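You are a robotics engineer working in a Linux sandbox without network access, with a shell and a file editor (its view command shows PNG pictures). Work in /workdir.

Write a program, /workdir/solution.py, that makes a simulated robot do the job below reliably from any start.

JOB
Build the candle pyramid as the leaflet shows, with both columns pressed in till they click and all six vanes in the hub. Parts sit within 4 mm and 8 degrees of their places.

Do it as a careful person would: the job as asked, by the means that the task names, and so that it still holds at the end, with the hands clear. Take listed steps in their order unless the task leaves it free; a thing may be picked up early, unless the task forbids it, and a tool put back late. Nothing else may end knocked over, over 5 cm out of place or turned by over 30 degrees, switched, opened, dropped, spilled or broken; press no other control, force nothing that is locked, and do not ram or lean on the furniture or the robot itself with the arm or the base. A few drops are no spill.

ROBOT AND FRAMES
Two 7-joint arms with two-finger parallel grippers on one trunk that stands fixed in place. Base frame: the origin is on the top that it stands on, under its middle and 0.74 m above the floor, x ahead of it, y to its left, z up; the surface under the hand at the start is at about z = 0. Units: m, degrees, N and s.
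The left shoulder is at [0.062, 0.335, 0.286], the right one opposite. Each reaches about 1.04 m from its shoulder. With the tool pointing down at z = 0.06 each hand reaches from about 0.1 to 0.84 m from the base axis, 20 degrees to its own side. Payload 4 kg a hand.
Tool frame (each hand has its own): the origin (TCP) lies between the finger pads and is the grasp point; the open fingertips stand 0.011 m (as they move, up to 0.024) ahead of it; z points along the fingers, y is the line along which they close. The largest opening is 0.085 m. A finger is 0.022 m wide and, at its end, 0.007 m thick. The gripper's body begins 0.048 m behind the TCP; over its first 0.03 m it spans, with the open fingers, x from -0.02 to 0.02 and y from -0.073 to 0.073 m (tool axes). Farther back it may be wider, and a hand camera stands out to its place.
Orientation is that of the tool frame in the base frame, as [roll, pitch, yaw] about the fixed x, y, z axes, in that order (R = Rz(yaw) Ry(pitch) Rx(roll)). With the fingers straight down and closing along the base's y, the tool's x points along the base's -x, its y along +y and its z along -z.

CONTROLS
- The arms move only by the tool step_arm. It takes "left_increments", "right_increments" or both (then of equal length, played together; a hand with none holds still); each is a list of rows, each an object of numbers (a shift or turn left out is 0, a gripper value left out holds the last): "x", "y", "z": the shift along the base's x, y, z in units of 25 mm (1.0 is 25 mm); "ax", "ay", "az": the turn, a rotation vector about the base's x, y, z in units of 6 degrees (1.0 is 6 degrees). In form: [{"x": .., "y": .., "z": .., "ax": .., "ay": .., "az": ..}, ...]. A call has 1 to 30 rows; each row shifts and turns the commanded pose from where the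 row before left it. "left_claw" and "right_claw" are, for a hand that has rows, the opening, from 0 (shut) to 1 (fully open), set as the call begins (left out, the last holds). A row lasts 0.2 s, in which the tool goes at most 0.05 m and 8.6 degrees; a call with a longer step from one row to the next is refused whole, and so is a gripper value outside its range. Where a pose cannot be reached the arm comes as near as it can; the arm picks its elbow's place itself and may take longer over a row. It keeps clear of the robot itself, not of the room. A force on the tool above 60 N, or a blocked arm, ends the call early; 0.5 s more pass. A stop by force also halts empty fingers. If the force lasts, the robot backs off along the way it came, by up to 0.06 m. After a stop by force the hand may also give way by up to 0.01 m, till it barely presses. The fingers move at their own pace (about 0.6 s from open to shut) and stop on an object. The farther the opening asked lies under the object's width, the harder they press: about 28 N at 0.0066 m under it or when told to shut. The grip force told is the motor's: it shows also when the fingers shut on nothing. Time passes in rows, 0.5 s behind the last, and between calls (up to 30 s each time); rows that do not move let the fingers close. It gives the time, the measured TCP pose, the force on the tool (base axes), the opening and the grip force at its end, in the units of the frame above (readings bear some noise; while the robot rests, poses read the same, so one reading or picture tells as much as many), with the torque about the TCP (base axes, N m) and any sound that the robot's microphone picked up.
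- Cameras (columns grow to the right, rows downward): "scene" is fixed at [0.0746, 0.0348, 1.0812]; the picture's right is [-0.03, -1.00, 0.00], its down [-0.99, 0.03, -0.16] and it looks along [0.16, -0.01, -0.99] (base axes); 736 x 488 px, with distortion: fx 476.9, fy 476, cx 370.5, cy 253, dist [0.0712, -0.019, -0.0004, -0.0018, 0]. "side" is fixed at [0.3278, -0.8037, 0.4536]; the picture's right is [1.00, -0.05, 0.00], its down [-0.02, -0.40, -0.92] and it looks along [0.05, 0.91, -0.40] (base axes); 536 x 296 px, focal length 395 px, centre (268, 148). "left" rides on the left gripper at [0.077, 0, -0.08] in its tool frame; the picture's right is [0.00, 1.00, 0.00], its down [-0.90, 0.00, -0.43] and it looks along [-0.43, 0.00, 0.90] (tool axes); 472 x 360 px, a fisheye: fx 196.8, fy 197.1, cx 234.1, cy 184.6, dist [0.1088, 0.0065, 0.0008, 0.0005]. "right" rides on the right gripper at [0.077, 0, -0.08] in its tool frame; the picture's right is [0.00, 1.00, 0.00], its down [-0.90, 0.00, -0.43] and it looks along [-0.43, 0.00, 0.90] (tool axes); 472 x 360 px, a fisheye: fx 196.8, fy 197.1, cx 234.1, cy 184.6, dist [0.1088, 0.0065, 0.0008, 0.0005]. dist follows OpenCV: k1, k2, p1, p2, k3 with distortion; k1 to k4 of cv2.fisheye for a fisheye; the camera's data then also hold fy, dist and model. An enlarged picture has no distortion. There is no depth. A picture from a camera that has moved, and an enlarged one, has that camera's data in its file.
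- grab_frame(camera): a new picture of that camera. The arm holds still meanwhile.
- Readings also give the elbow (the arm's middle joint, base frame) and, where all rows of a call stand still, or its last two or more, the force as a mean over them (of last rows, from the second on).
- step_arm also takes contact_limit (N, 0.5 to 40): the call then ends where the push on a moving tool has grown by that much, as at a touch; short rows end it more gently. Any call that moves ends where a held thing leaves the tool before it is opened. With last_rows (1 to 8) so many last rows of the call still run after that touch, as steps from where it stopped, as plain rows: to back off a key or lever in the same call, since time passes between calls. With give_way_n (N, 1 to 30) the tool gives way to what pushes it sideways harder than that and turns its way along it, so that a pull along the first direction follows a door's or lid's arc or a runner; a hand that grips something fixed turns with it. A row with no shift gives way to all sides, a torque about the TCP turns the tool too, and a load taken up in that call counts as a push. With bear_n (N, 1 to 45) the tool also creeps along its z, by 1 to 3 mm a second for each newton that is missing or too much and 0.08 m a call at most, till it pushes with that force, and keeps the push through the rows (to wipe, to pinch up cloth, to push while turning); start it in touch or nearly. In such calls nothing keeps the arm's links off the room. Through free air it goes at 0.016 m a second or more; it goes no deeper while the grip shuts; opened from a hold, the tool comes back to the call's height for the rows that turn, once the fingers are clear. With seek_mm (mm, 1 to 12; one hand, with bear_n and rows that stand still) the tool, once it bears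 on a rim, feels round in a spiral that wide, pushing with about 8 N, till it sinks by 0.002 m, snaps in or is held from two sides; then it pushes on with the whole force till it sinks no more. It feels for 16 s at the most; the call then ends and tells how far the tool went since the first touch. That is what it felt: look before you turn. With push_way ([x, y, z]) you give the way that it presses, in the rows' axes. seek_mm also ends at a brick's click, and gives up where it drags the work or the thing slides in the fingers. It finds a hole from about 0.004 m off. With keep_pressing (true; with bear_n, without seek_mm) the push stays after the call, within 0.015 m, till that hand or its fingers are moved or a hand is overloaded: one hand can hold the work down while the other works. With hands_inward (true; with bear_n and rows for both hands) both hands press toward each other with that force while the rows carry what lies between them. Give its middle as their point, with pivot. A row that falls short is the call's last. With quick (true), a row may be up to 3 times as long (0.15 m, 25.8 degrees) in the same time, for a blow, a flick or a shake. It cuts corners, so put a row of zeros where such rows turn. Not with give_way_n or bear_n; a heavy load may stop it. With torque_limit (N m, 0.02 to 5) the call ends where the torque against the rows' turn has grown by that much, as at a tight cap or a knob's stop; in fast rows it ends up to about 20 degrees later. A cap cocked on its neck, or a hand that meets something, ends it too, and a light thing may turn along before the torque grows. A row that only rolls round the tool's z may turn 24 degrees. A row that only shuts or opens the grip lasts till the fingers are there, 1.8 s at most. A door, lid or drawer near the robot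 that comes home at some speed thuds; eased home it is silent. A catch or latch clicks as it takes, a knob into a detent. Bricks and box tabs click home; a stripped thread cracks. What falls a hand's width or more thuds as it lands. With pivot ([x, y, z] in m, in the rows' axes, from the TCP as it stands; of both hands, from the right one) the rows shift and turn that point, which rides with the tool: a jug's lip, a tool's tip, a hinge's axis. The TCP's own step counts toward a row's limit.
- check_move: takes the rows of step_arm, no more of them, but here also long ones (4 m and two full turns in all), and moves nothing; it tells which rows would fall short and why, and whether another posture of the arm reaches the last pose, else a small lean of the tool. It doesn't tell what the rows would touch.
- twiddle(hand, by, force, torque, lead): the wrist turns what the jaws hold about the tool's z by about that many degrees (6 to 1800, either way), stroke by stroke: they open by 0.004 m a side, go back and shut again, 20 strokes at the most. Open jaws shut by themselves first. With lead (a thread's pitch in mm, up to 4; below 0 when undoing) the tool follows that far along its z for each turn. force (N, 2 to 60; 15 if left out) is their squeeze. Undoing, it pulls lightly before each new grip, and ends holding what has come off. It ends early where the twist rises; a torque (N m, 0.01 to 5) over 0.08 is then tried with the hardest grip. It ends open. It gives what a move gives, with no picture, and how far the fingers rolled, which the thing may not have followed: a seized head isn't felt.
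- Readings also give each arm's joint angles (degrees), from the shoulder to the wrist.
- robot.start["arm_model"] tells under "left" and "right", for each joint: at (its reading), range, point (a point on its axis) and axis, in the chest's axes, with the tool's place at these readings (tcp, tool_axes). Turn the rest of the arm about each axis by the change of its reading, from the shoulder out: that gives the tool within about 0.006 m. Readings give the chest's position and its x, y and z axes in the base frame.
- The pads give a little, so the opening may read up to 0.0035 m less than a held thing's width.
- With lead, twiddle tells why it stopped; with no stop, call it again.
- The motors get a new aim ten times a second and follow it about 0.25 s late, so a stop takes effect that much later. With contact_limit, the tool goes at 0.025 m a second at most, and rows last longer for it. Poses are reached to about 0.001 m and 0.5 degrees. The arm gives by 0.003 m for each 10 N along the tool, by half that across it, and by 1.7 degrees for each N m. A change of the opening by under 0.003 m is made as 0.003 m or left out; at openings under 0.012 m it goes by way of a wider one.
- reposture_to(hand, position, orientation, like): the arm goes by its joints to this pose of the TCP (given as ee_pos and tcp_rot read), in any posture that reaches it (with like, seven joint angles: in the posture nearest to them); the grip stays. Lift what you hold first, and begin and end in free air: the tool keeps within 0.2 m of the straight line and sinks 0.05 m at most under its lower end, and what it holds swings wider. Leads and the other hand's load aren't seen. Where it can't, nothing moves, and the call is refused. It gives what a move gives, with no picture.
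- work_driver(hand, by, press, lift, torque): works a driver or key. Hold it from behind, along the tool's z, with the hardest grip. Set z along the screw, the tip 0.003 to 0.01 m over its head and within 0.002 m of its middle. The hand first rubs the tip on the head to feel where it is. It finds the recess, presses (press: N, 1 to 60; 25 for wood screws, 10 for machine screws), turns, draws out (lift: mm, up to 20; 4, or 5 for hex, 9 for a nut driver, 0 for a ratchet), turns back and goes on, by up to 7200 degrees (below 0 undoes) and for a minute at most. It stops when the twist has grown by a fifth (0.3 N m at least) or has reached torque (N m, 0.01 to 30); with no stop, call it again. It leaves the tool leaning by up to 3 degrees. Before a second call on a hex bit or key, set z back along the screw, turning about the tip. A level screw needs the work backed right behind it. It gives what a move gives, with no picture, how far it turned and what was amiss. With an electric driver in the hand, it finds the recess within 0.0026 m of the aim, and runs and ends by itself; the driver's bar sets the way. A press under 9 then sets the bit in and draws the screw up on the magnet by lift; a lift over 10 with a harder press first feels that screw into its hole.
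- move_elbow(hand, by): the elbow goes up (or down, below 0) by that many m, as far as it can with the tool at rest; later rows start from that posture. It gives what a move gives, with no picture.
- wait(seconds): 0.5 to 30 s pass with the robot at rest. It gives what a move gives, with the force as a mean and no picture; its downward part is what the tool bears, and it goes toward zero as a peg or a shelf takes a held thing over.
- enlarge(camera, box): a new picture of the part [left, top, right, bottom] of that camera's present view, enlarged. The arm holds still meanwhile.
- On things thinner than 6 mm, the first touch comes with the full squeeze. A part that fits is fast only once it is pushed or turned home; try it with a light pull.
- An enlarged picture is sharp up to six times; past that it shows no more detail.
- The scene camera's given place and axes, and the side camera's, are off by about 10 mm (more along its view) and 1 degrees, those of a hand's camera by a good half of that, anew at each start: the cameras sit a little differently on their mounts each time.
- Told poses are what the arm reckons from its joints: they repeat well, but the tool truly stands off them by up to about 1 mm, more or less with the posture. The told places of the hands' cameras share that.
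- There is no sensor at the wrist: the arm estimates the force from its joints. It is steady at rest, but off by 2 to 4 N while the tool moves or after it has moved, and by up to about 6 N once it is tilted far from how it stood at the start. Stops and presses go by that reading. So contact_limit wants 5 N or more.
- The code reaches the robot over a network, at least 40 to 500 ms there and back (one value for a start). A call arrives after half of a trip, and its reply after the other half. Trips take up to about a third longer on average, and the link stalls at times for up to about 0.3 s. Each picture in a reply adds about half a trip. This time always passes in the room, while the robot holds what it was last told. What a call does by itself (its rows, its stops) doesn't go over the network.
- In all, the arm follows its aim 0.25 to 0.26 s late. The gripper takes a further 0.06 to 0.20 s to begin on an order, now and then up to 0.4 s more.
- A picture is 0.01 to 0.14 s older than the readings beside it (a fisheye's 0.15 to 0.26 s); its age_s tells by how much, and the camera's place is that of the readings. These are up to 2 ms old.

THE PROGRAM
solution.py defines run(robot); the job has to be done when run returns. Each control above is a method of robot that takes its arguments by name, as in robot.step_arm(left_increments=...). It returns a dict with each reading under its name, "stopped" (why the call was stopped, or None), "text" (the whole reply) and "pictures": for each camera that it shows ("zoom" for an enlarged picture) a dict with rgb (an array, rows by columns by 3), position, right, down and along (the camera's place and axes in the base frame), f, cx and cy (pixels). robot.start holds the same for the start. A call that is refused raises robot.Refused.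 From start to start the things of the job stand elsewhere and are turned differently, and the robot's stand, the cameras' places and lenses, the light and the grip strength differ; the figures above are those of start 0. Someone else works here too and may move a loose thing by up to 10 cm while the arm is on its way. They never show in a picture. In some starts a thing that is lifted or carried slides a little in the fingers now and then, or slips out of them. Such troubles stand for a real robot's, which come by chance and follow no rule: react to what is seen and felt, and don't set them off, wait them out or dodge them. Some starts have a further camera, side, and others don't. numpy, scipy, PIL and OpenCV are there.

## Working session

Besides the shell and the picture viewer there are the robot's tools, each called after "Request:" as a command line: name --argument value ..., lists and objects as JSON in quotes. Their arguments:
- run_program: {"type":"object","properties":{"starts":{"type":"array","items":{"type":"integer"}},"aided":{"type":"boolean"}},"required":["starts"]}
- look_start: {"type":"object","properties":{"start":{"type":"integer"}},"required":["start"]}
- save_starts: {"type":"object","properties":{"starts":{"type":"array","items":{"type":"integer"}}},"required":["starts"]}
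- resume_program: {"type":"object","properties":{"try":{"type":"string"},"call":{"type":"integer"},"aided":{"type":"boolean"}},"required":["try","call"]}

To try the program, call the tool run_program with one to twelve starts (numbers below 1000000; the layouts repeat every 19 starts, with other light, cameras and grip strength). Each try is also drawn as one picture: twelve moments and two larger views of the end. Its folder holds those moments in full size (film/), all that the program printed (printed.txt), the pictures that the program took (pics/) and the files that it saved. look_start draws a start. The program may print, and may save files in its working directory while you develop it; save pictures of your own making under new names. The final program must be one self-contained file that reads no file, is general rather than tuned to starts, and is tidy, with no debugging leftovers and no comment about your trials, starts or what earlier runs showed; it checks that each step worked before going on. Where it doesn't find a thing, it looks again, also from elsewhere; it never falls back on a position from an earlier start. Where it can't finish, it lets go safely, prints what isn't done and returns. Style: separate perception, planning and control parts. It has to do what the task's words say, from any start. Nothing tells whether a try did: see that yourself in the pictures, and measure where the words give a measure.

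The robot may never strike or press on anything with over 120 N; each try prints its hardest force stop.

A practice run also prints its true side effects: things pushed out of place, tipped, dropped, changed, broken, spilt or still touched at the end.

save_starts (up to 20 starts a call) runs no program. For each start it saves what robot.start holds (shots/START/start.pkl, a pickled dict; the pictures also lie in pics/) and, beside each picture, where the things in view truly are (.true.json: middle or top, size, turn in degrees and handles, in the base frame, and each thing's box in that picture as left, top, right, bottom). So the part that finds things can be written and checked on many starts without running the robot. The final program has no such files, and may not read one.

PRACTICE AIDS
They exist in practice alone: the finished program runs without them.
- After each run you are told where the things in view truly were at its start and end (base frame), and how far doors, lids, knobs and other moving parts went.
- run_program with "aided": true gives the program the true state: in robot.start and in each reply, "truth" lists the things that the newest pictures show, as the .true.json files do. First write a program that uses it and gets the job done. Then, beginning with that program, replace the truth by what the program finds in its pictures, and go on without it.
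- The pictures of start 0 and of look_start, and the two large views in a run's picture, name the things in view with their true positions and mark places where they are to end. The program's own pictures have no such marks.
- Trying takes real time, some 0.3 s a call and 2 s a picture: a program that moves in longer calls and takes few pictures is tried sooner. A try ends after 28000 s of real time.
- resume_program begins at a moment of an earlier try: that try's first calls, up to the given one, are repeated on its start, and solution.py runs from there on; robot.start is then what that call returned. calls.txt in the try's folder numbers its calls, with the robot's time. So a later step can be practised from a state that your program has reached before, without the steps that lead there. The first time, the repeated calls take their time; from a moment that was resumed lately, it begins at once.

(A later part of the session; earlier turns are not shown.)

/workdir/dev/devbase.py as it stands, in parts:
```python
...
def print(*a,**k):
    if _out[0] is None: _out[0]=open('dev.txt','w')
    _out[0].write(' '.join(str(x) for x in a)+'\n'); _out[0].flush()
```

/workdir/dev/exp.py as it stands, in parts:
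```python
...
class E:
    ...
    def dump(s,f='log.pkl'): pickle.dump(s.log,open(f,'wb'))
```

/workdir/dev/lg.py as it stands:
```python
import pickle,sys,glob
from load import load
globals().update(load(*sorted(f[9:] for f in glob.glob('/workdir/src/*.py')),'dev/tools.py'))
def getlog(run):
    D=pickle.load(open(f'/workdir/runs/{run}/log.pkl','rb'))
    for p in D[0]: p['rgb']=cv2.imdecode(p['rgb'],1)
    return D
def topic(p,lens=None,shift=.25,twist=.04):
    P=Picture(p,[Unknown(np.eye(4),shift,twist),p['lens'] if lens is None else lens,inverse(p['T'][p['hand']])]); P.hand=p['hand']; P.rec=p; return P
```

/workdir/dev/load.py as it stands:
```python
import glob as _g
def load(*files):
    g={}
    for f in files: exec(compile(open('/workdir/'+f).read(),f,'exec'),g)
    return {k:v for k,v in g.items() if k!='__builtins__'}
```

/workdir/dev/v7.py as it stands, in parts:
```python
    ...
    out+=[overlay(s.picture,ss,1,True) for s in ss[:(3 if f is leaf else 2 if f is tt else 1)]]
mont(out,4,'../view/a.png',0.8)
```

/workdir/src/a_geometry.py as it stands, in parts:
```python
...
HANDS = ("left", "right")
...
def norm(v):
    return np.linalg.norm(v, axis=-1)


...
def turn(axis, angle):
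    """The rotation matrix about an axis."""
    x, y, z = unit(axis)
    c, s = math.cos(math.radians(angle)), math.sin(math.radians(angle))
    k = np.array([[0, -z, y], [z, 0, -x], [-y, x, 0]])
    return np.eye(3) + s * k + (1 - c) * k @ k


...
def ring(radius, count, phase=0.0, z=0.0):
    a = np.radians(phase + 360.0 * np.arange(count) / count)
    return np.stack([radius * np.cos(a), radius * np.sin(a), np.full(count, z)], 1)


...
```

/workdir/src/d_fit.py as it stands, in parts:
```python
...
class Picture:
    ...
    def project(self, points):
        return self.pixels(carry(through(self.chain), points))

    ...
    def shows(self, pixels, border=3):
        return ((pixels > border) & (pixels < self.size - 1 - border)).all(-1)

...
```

View /workdir/view/a.png

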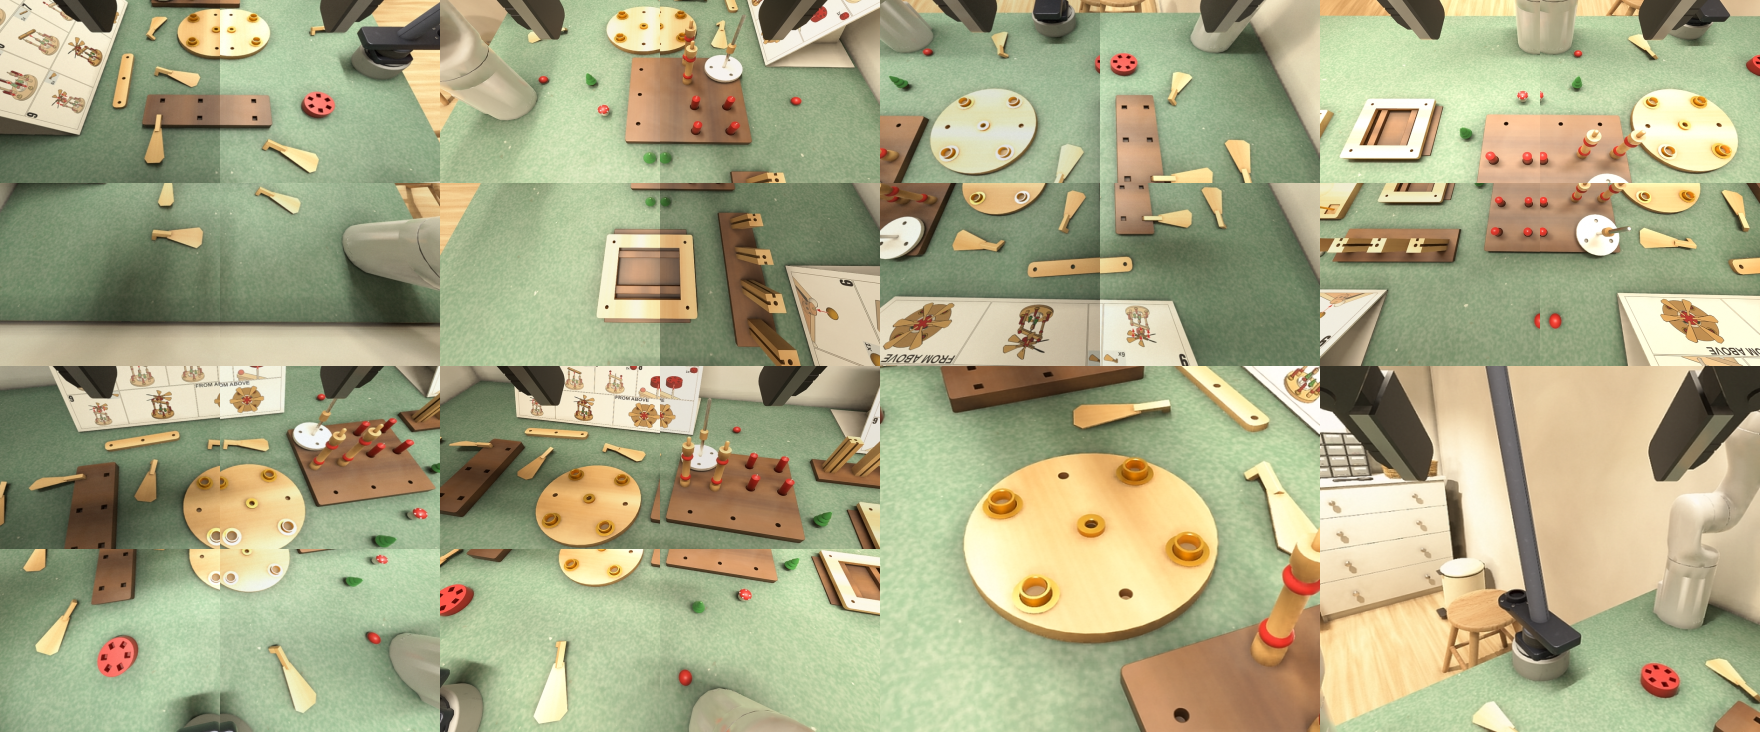

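Request:
run_program --starts '[5,6,8,10,11,16,18]' --aided true

```text
start 5: the program ran to its end; ended at 79 s after 49 calls; force stops 0; side effects: none; picture: runs/011_start5/film.png
truly, at the start (base frame, m): round pyramid base middle [0.297, 0.207, 0.015], turned -92.0 degrees; red column knob middle [0.162, 0.141, 0.009], turned 28.0 degrees; red column knob middle [0.246, -0.043, 0.009], turned 53.0 degrees; white turntable middle [0.568, 0.007, 0.095], turned -141.0 degrees; small toadstool middle [0.19, -0.148, 0.018], turned 128.0 degrees; small fir tree middle [0.279, 0.045, 0.027], turned 159.0 degrees; small fir tree middle [0.406, -0.171, 0.027], turned -118.0 degrees; red candle middle [0.398, -0.052, 0.034], turned -88.0 degrees; red candle middle [0.399, -0.107, 0.034], turned -88.0 degrees; red candle middle [0.458, -0.05, 0.034], turned -88.0 degrees; red candle middle [0.459, -0.105, 0.034], turned -88.0 degrees; cross bar middle [0.42, 0.2, 0.005], turned 91.0 degrees; red vane hub middle [0.156, 0.002, 0.011], turned -32.0 degrees; wooden vane middle [0.099, 0.188, 0.006], turned 65.0 degrees; wooden vane middle [0.173, 0.363, 0.007], turned 155.0 degrees; wooden vane middle [0.332, 0.553, 0.007], turned 24.0 degrees
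truly, at the end (base frame, m): round pyramid base middle [0.297, 0.207, 0.015], turned -92.0 degrees; red column knob middle [0.162, 0.141, 0.009], turned 28.0 degrees; red column knob middle [0.246, -0.043, 0.009], turned 53.0 degrees; white turntable middle [0.568, 0.007, 0.095], turned -141.0 degrees; small toadstool middle [0.19, -0.148, 0.018], turned 128.0 degrees; small fir tree middle [0.279, 0.045, 0.027], turned 159.0 degrees; small fir tree middle [0.406, -0.171, 0.027], turned -118.0 degrees; red candle middle [0.398, -0.052, 0.034], turned -88.0 degrees; red candle middle [0.399, -0.107, 0.034], turned -88.0 degrees; red candle middle [0.458, -0.05, 0.034], turned -88.0 degrees; red candle middle [0.459, -0.105, 0.034], turned -88.0 degrees; cross bar middle [0.42, 0.2, 0.005], turned 91.0 degrees; red vane hub middle [0.156, 0.002, 0.011], turned -32.0 degrees; wooden vane middle [0.099, 0.188, 0.006], turned 65.0 degrees; wooden vane middle [0.173, 0.363, 0.007], turned 155.0 degrees; wooden vane middle [0.332, 0.553, 0.007], turned 24.0 degrees

start 6: the program ran to its end; ended at 92 s after 50 calls; force stops 0; side effects: none; picture: runs/011_start6/film.png
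truly, at the start (base frame, m): round pyramid base middle [0.307, -0.078, 0.015], turned -90.0 degrees; red column knob middle [0.144, -0.222, 0.009], turned 30.0 degrees; red column knob middle [0.058, -0.408, 0.009], turned 7.0 degrees; white turntable middle [0.599, -0.339, 0.095], turned -143.0 degrees; small toadstool middle [0.435, -0.219, 0.009], turned -91.0 degrees; small fir tree middle [0.315, -0.494, 0.009], turned -149.0 degrees; small fir tree middle [0.177, -0.277, 0.027], turned -155.0 degrees; red candle middle [0.354, -0.367, 0.034], turned -77.0 degrees; red candle middle [0.367, -0.42, 0.034], turned -77.0 degrees; red candle middle [0.412, -0.353, 0.034], turned -77.0 degrees; red candle middle [0.425, -0.407, 0.034], turned -77.0 degrees; cross bar middle [0.466, -0.044, 0.005], turned -99.0 degrees; red vane hub middle [0.123, -0.104, 0.011], turned -52.0 degrees; wooden vane middle [0.272, 0.203, 0.021], turned 90.0 degrees; wooden vane middle [0.139, 0.201, 0.007], turned -14.0 degrees; wooden vane middle [0.342, 0.203, 0.021], turned 90.0 degrees
truly, at the end (base frame, m): round pyramid base middle [0.307, -0.078, 0.015], turned -90.0 degrees; red column knob middle [0.144, -0.222, 0.009], turned 30.0 degrees; red column knob middle [0.058, -0.408, 0.009], turned 7.0 degrees; white turntable middle [0.599, -0.339, 0.095], turned -143.0 degrees; small toadstool middle [0.435, -0.219, 0.009], turned -91.0 degrees; small fir tree middle [0.315, -0.494, 0.009], turned -149.0 degrees; small fir tree middle [0.177, -0.277, 0.027], turned -155.0 degrees; red candle middle [0.354, -0.367, 0.034], turned -77.0 degrees; red candle middle [0.367, -0.42, 0.034], turned -77.0 degrees; red candle middle [0.412, -0.353, 0.034], turned -77.0 degrees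; red candle middle [0.425, -0.407, 0.034], turned -77.0 degrees; cross bar middle [0.466, -0.044, 0.005], turned -99.0 degrees; red vane hub middle [0.123, -0.104, 0.011], turned -52.0 degrees; wooden vane middle [0.272, 0.203, 0.021], turned 90.0 degrees; wooden vane middle [0.139, 0.201, 0.007], turned -14.0 degrees; wooden vane middle [0.342, 0.203, 0.021], turned 90.0 degrees

start 8: the program ran to its end; ended at 106 s after 53 calls; force stops 0; side effects: none; picture: runs/011_start8/film.png
truly, at the start (base frame, m): round pyramid base middle [0.282, 0.055, 0.015], turned -90.0 degrees; red column knob middle [0.165, -0.205, 0.009], turned 104.0 degrees; red column knob middle [0.136, -0.339, 0.009], turned 53.0 degrees; white turntable middle [0.098, -0.123, 0.095], turned -75.0 degrees; small toadstool middle [0.419, 0.05, 0.028], turned 107.0 degrees; small fir tree middle [0.358, -0.303, 0.027], turned -62.0 degrees; small fir tree middle [0.186, -0.155, 0.027], turned 0.0 degrees; red candle middle [0.336, -0.193, 0.034], turned -87.0 degrees; red candle middle [0.338, -0.248, 0.034], turned -87.0 degrees; red candle middle [0.396, -0.19, 0.034], turned -87.0 degrees; red candle middle [0.398, -0.245, 0.034], turned -87.0 degrees; cross bar middle [0.43, 0.048, 0.005], turned -88.0 degrees; red vane hub middle [0.11, -0.02, 0.011], turned -72.0 degrees; wooden vane middle [0.254, 0.436, 0.006], turned 70.0 degrees; wooden vane middle [0.039, 0.115, 0.007], turned -134.0 degrees; wooden vane middle [0.494, 0.401, 0.006], turned -91.0 degrees
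truly, at the end (base frame, m): round pyramid base middle [0.282, 0.055, 0.015], turned -90.0 degrees; red column knob middle [0.165, -0.205, 0.009], turned 104.0 degrees; red column knob middle [0.136, -0.339, 0.009], turned 53.0 degrees; white turntable middle [0.098, -0.123, 0.095], turned -75.0 degrees; small toadstool middle [0.419, 0.05, 0.028], turned 107.0 degrees; small fir tree middle [0.358, -0.303, 0.027], turned -62.0 degrees; small fir tree middle [0.186, -0.155, 0.027], turned 0.0 degrees; red candle middle [0.336, -0.193, 0.034], turned -87.0 degrees; red candle middle [0.338, -0.248, 0.034], turned -87.0 degrees; red candle middle [0.396, -0.19, 0.034], turned -87.0 degrees; red candle middle [0.398, -0.245, 0.034], turned -87.0 degrees; cross bar middle [0.43, 0.048, 0.005], turned -88.0 degrees; red vane hub middle [0.11, -0.02, 0.011], turned -72.0 degrees; wooden vane middle [0.254, 0.436, 0.006], turned 70.0 degrees; wooden vane middle [0.039, 0.115, 0.007], turned -134.0 degrees; wooden vane middle [0.494, 0.401, 0.006], turned -91.0 degrees

start 10: the program ran to its end; ended at 82 s after 46 calls; force stops 0; side effects: none; picture: runs/011_start10/film.png
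truly, at the start (base frame, m): round pyramid base middle [0.337, 0.031, 0.015], turned -93.0 degrees; red column knob middle [0.26, -0.369, 0.009], turned -127.0 degrees; red column knob middle [0.081, -0.214, 0.009], turned -161.0 degrees; white turntable middle [0.591, -0.203, 0.095], turned -131.0 degrees; small toadstool middle [0.306, -0.357, 0.018], turned 5.0 degrees; small fir tree middle [0.156, -0.272, 0.027], turned -56.0 degrees; small fir tree middle [0.225, -0.193, 0.027], turned -177.0 degrees; red candle middle [0.369, -0.246, 0.034], turned -87.0 degrees; red candle middle [0.372, -0.301, 0.034], turned -87.0 degrees; red candle middle [0.429, -0.243, 0.034], turned -87.0 degrees; red candle middle [0.432, -0.298, 0.034], turned -87.0 degrees; cross bar middle [0.481, 0.036, 0.005], turned 80.0 degrees; red vane hub middle [0.106, -0.043, 0.011], turned 81.0 degrees; wooden vane middle [0.183, -0.079, 0.006], turned -98.0 degrees; wooden vane middle [0.475, 0.341, 0.006], turned -168.0 degrees; wooden vane middle [0.37, 0.329, 0.011], turned -100.0 degrees
truly, at the end (base frame, m): round pyramid base middle [0.337, 0.031, 0.015], turned -93.0 degrees; red column knob middle [0.26, -0.369, 0.009], turned -127.0 degrees; red column knob middle [0.081, -0.214, 0.009], turned -161.0 degrees; white turntable middle [0.591, -0.203, 0.095], turned -131.0 degrees; small toadstool middle [0.306, -0.357, 0.018], turned 5.0 degrees; small fir tree middle [0.156, -0.272, 0.027], turned -56.0 degrees; small fir tree middle [0.225, -0.193, 0.027], turned -177.0 degrees; red candle middle [0.369, -0.246, 0.034], turned -87.0 degrees; red candle middle [0.372, -0.301, 0.034], turned -87.0 degrees; red candle middle [0.429, -0.243, 0.034], turned -87.0 degrees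; red candle middle [0.432, -0.298, 0.034], turned -87.0 degrees; cross bar middle [0.481, 0.036, 0.005], turned 80.0 degrees; red vane hub middle [0.106, -0.043, 0.011], turned 81.0 degrees; wooden vane middle [0.183, -0.079, 0.006], turned -98.0 degrees; wooden vane middle [0.475, 0.341, 0.006], turned -168.0 degrees; wooden vane middle [0.37, 0.329, 0.011], turned -100.0 degrees

start 11: the program ran to its end; ended at 100 s after 49 calls; force stops 0; side effects: none; picture: runs/011_start11/film.png
truly, at the start (base frame, m): round pyramid base middle [0.244, 0.044, 0.015], turned 91.0 degrees; red column knob middle [0.468, -0.257, 0.009], turned -12.0 degrees; red column knob middle [0.076, -0.07, 0.009], turned 69.0 degrees; white turntable middle [0.56, -0.218, 0.095], turned 151.0 degrees; small toadstool middle [0.41, 0.068, 0.009], turned -158.0 degrees; small fir tree middle [0.458, 0.107, 0.027], turned 154.0 degrees; small fir tree middle [0.148, -0.12, 0.027], turned 3.0 degrees; red candle middle [0.342, -0.205, 0.034], turned -90.0 degrees; red candle middle [0.342, -0.26, 0.034], turned -90.0 degrees; red candle middle [0.402, -0.205, 0.034], turned -90.0 degrees; red candle middle [0.402, -0.26, 0.034], turned -90.0 degrees; cross bar middle [0.385, 0.068, 0.005], turned -92.0 degrees; red vane hub middle [0.044, -0.181, 0.011], turned -38.0 degrees; wooden vane middle [0.352, 0.208, 0.007], turned -28.0 degrees; wooden vane middle [0.046, 0.214, 0.007], turned -70.0 degrees; wooden vane middle [0.304, 0.357, 0.021], turned 86.0 degrees
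truly, at the end (base frame, m): round pyramid base middle [0.244, 0.044, 0.015], turned 91.0 degrees; red column knob middle [0.468, -0.257, 0.009], turned -12.0 degrees; red column knob middle [0.076, -0.07, 0.009], turned 69.0 degrees; white turntable middle [0.56, -0.218, 0.095], turned 151.0 degrees; small toadstool middle [0.41, 0.068, 0.009], turned -158.0 degrees; small fir tree middle [0.458, 0.107, 0.027], turned 154.0 degrees; small fir tree middle [0.148, -0.12, 0.027], turned 3.0 degrees; red candle middle [0.342, -0.205, 0.034], turned -90.0 degrees; red candle middle [0.342, -0.26, 0.034], turned -90.0 degrees; red candle middle [0.402, -0.205, 0.034], turned -90.0 degrees; red candle middle [0.402, -0.26, 0.034], turned -90.0 degrees; cross bar middle [0.385, 0.068, 0.005], turned -92.0 degrees; red vane hub middle [0.044, -0.181, 0.011], turned -38.0 degrees; wooden vane middle [0.352, 0.208, 0.007], turned -28.0 degrees; wooden vane middle [0.046, 0.214, 0.007], turned -70.0 degrees; wooden vane middle [0.304, 0.357, 0.021], turned 86.0 degrees

start 16: the program ran to its end; ended at 102 s after 51 calls; force stops 0; side effects: none; picture: runs/011_start16/film.png
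truly, at the start (base frame, m): round pyramid base middle [0.282, -0.045, 0.015], turned -90.0 degrees; red column knob middle [0.111, -0.253, 0.009], turned -173.0 degrees; red column knob middle [0.149, -0.3, 0.009], turned 88.0 degrees; white turntable middle [0.403, -0.204, 0.099], turned -89.0 degrees; small toadstool middle [0.268, -0.403, 0.018], turned -112.0 degrees; small fir tree middle [0.486, -0.027, 0.018], turned 173.0 degrees; small fir tree middle [0.194, -0.25, 0.027], turned -145.0 degrees; red candle middle [0.342, -0.303, 0.034], turned -89.0 degrees; red candle middle [0.343, -0.358, 0.034], turned -89.0 degrees; red candle middle [0.402, -0.302, 0.034], turned -89.0 degrees; red candle middle [0.403, -0.357, 0.034], turned -89.0 degrees; cross bar middle [0.453, -0.045, 0.005], turned -83.0 degrees; red vane hub middle [0.066, -0.082, 0.011], turned -168.0 degrees; wooden vane middle [0.065, 0.197, 0.007], turned -157.0 degrees; wooden vane middle [0.107, 0.047, 0.007], turned -94.0 degrees; wooden vane middle [0.199, 0.104, 0.007], turned -31.0 degrees
truly, at the end (base frame, m): round pyramid base middle [0.282, -0.045, 0.015], turned -90.0 degrees; red column knob middle [0.111, -0.253, 0.009], turned -173.0 degrees; red column knob middle [0.149, -0.3, 0.009], turned 88.0 degrees; white turntable middle [0.403, -0.204, 0.099], turned -89.0 degrees; small toadstool middle [0.268, -0.403, 0.018], turned -112.0 degrees; small fir tree middle [0.486, -0.027, 0.018], turned 173.0 degrees; small fir tree middle [0.194, -0.25, 0.027], turned -145.0 degrees; red candle middle [0.342, -0.303, 0.034], turned -89.0 degrees; red candle middle [0.343, -0.358, 0.034], turned -89.0 degrees; red candle middle [0.402, -0.302, 0.034], turned -89.0 degrees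; red candle middle [0.403, -0.357, 0.034], turned -89.0 degrees; cross bar middle [0.453, -0.045, 0.005], turned -83.0 degrees; red vane hub middle [0.066, -0.082, 0.011], turned -168.0 degrees; wooden vane middle [0.065, 0.197, 0.007], turned -157.0 degrees; wooden vane middle [0.107, 0.047, 0.007], turned -94.0 degrees; wooden vane middle [0.199, 0.104, 0.007], turned -31.0 degrees

start 18: the program ran to its end; ended at 98 s after 48 calls; force stops 0; side effects: none; picture: runs/011_start18/film.png
truly, at the start (base frame, m): round pyramid base middle [0.326, -0.002, 0.015], turned -97.0 degrees; red column knob middle [0.181, -0.322, 0.009], turned -169.0 degrees; red column knob middle [0.155, -0.192, 0.009], turned 99.0 degrees; white turntable middle [0.541, -0.203, 0.095], turned 117.0 degrees; small toadstool middle [0.386, -0.365, 0.018], turned 110.0 degrees; small fir tree middle [0.528, -0.085, 0.008], turned 142.0 degrees; small fir tree middle [0.502, -0.322, 0.027], turned -141.0 degrees; red candle middle [0.392, -0.255, 0.034], turned -90.0 degrees; red candle middle [0.392, -0.31, 0.034], turned -90.0 degrees; red candle middle [0.452, -0.255, 0.034], turned -90.0 degrees; red candle middle [0.452, -0.31, 0.034], turned -90.0 degrees; cross bar middle [0.495, 0.034, 0.005], turned -78.0 degrees; red vane hub middle [0.17, 0.049, 0.011], turned 74.0 degrees; wooden vane middle [0.339, 0.158, 0.006], turned 133.0 degrees; wooden vane middle [0.351, 0.37, 0.007], turned 81.0 degrees; wooden vane middle [0.083, 0.191, 0.007], turned -154.0 degrees
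truly, at the end (base frame, m): round pyramid base middle [0.326, -0.002, 0.015], turned -97.0 degrees; red column knob middle [0.181, -0.322, 0.009], turned -169.0 degrees; red column knob middle [0.155, -0.192, 0.009], turned 99.0 degrees; white turntable middle [0.541, -0.203, 0.095], turned 117.0 degrees; small toadstool middle [0.386, -0.365, 0.018], turned 110.0 degrees; small fir tree middle [0.528, -0.085, 0.008], turned 142.0 degrees; small fir tree middle [0.502, -0.322, 0.027], turned -141.0 degrees; red candle middle [0.392, -0.255, 0.034], turned -90.0 degrees; red candle middle [0.392, -0.31, 0.034], turned -90.0 degrees; red candle middle [0.452, -0.255, 0.034], turned -90.0 degrees; red candle middle [0.452, -0.31, 0.034], turned -90.0 degrees; cross bar middle [0.495, 0.034, 0.005], turned -78.0 degrees; red vane hub middle [0.17, 0.049, 0.011], turned 74.0 degrees; wooden vane middle [0.339, 0.158, 0.006], turned 133.0 degrees; wooden vane middle [0.351, 0.37, 0.007], turned 81.0 degrees; wooden vane middle [0.083, 0.191, 0.007], turned -154.0 degrees
```

```bash
cd /workdir/runs && for d in 011_*; do echo $d; grep -v "^left\|^right" $d/dev.txt | cut -c1-300 | grep -v "^  File\|^    "; done
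```

```text
011_start10
real 68 cpu 2 sim 82
011_start11
real 82 cpu 3 sim 99
011_start16
real 82 cpu 2 sim 102
011_start18
real 75 cpu 2 sim 98
011_start5
real 68 cpu 5 sim 79
011_start6
real 74 cpu 2 sim 92
011_start8
real 81 cpu 2 sim 106
```

```bash
cd /workdir/dev && cat >> lg.py <<'EOF'
import json
RUNS={2:'010_start2',**{k:f'011_start{k}' for k in (5,6,8,10,11,16,18)}}
NAMES={'base':'base','knob':'knob','turntable':'turntable','toadstool':'toadstool','tree':'tree','candle':'candle','bar':'bar','hub':'hub','wooden vane':'vane'}
def truth(k):
    out=[]
    for f in glob.glob(f'/workdir/shots/{k%19}/pics/*.true.json'):
        for t in json.load(open(f))['things']:
            kind=[v for n,v in NAMES.items() if n in t['name']][0]
            if not any(norm(np.array(t['centre'])-o[1])<.002 for o in out): out.append((kind,np.array(t['centre']),t['yaw'],t['tilt']))
    return out
EOF
cat > col.py <<'EOF'
from lg import *
S=[]
for k,run in RUNS.items():
    L,walls,_=getlog(run); T=truth(k)
    for p in L[:24]:
        P=topic(p); pts=[]
        for kind,c,yaw,tilt in T:
            if kind=='base': pts+=[('wood',c+[0,0,.001]+r) for r in ring(.035,6)]
            elif kind=='vane': pts+=[('wood',c+turn(Z,yaw)@[.02,0,0])]
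            elif kind in('knob','candle'): pts+=[('red',c)]
            elif kind=='hub': pts+=[('red',c+[0,0,.011])]
            elif kind=='tree': pts+=[('green',c)]
            elif kind=='turntable': pts+=[('white',c-[0,0,.066]+r) for r in ring(.015,3)]
        c=[t for t in T if t[0]=='candle'][0][1]; pts+=[('brown',np.array([c[0]-.035,c[1]+d,.018])) for d in (0,.03,-.03)]
        im=P.smooth
        g=(im[...,1]>1.05*im[...,0])&(im[...,1]>1.02*im[...,2]); idx=np.argwhere(g)
        for i in idx[np.random.default_rng(0).choice(len(idx),6)] if len(idx) else []: S.append((k,p['hand'],'mat',im[i[0],i[1]]))
        for n,q in pts:
            px=P.project(q)
            if P.shows(px): S.append((k,p['hand'],n,im[int(round(px[1])),int(round(px[0]))]))
pickle.dump(S,open('/tmp/S.pkl','wb'))
COL=dict(mat=(120,200,120),green=(0,90,0),wood=(0,190,255),brown=(40,70,120),red=(0,0,255),white=(255,120,0))
im=np.full((560,1600,3),255,np.uint8)
for k,h,n,c in S:
    r,g,b=c+2; a1=(r-g); a2=(r+g)/2-b; hue=math.degrees(math.atan2(a2,a1*.866)); sat=1-min(r,g,b)/max(r,g,b)
    x=int((hue+40)%360*3.2)
    cv2.circle(im,(x,int(550-sat*540)),2,COL[n],-1); cv2.circle(im,(x+800,int(550-max(r,g,b)*2.1)),2,COL[n],-1)
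for hue in range(-40,210,20):
    for o in(0,800): cv2.putText(im,str(hue),(int((hue+40)*3.2)+o-8,555),0,.4,(0,0,0))
for s in range(0,11): cv2.putText(im,'%.1f'%(s/10),(0,int(550-s*54)),0,.4,(0,0,0)); cv2.putText(im,str(s*25),(800,int(550-s*25*2.1)),0,.4,(0,0,0))
cv2.imwrite('../view/a.png',im)
for k in RUNS:
    for h in HANDS:
        print(k,h[0],*[n+str(np.median([c for kk,hh,nn,c in S if (kk,hh,nn)==(k,h,n)],0).round().astype(int)) for n in('mat','white','brown') if any((kk,hh,nn)==(k,h,n) for kk,hh,nn,c in S)])
EOF
python3 col.py
```

```text
2 l mat[133 151 116] white[241 242 226] brown[141 103  77]
2 r mat[153 170 133] white[246 242 229] brown[187 151 123]
5 l mat[127 146 119] white[255 254 254] brown[149 108  83]
5 r mat[142 166 139] white[236 236 230] brown[153 123 102]
6 l mat[126 144 114] white[57 52 43] brown[143 106  82]
6 r mat[136 160 134] white[231 235 228] brown[159 128 104]
8 l mat[124 147 123] white[243 252 254] brown[127  97  76]
8 r mat[161 184 151] white[247 246 246] brown[174 140 115]
10 l mat[144 168 138] white[255 255 255] brown[170 133 106]
10 r mat[160 186 155] white[249 250 250] brown[208 175 144]
11 l mat[151 180 140] white[63 60 48] brown[160 122  89]
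11 r mat[156 191 157] white[239 243 231] brown[191 166 140]
16 l mat[146 162 134] white[247 246 237] brown[148 109  73]
16 r mat[154 197 170] white[239 254 254] brown[163 153 139]
18 l mat[131 151 121] white[254 254 254] brown[159 117  89]
18 r mat[168 178 135] white[255 245 230] brown[216 161 127]
```

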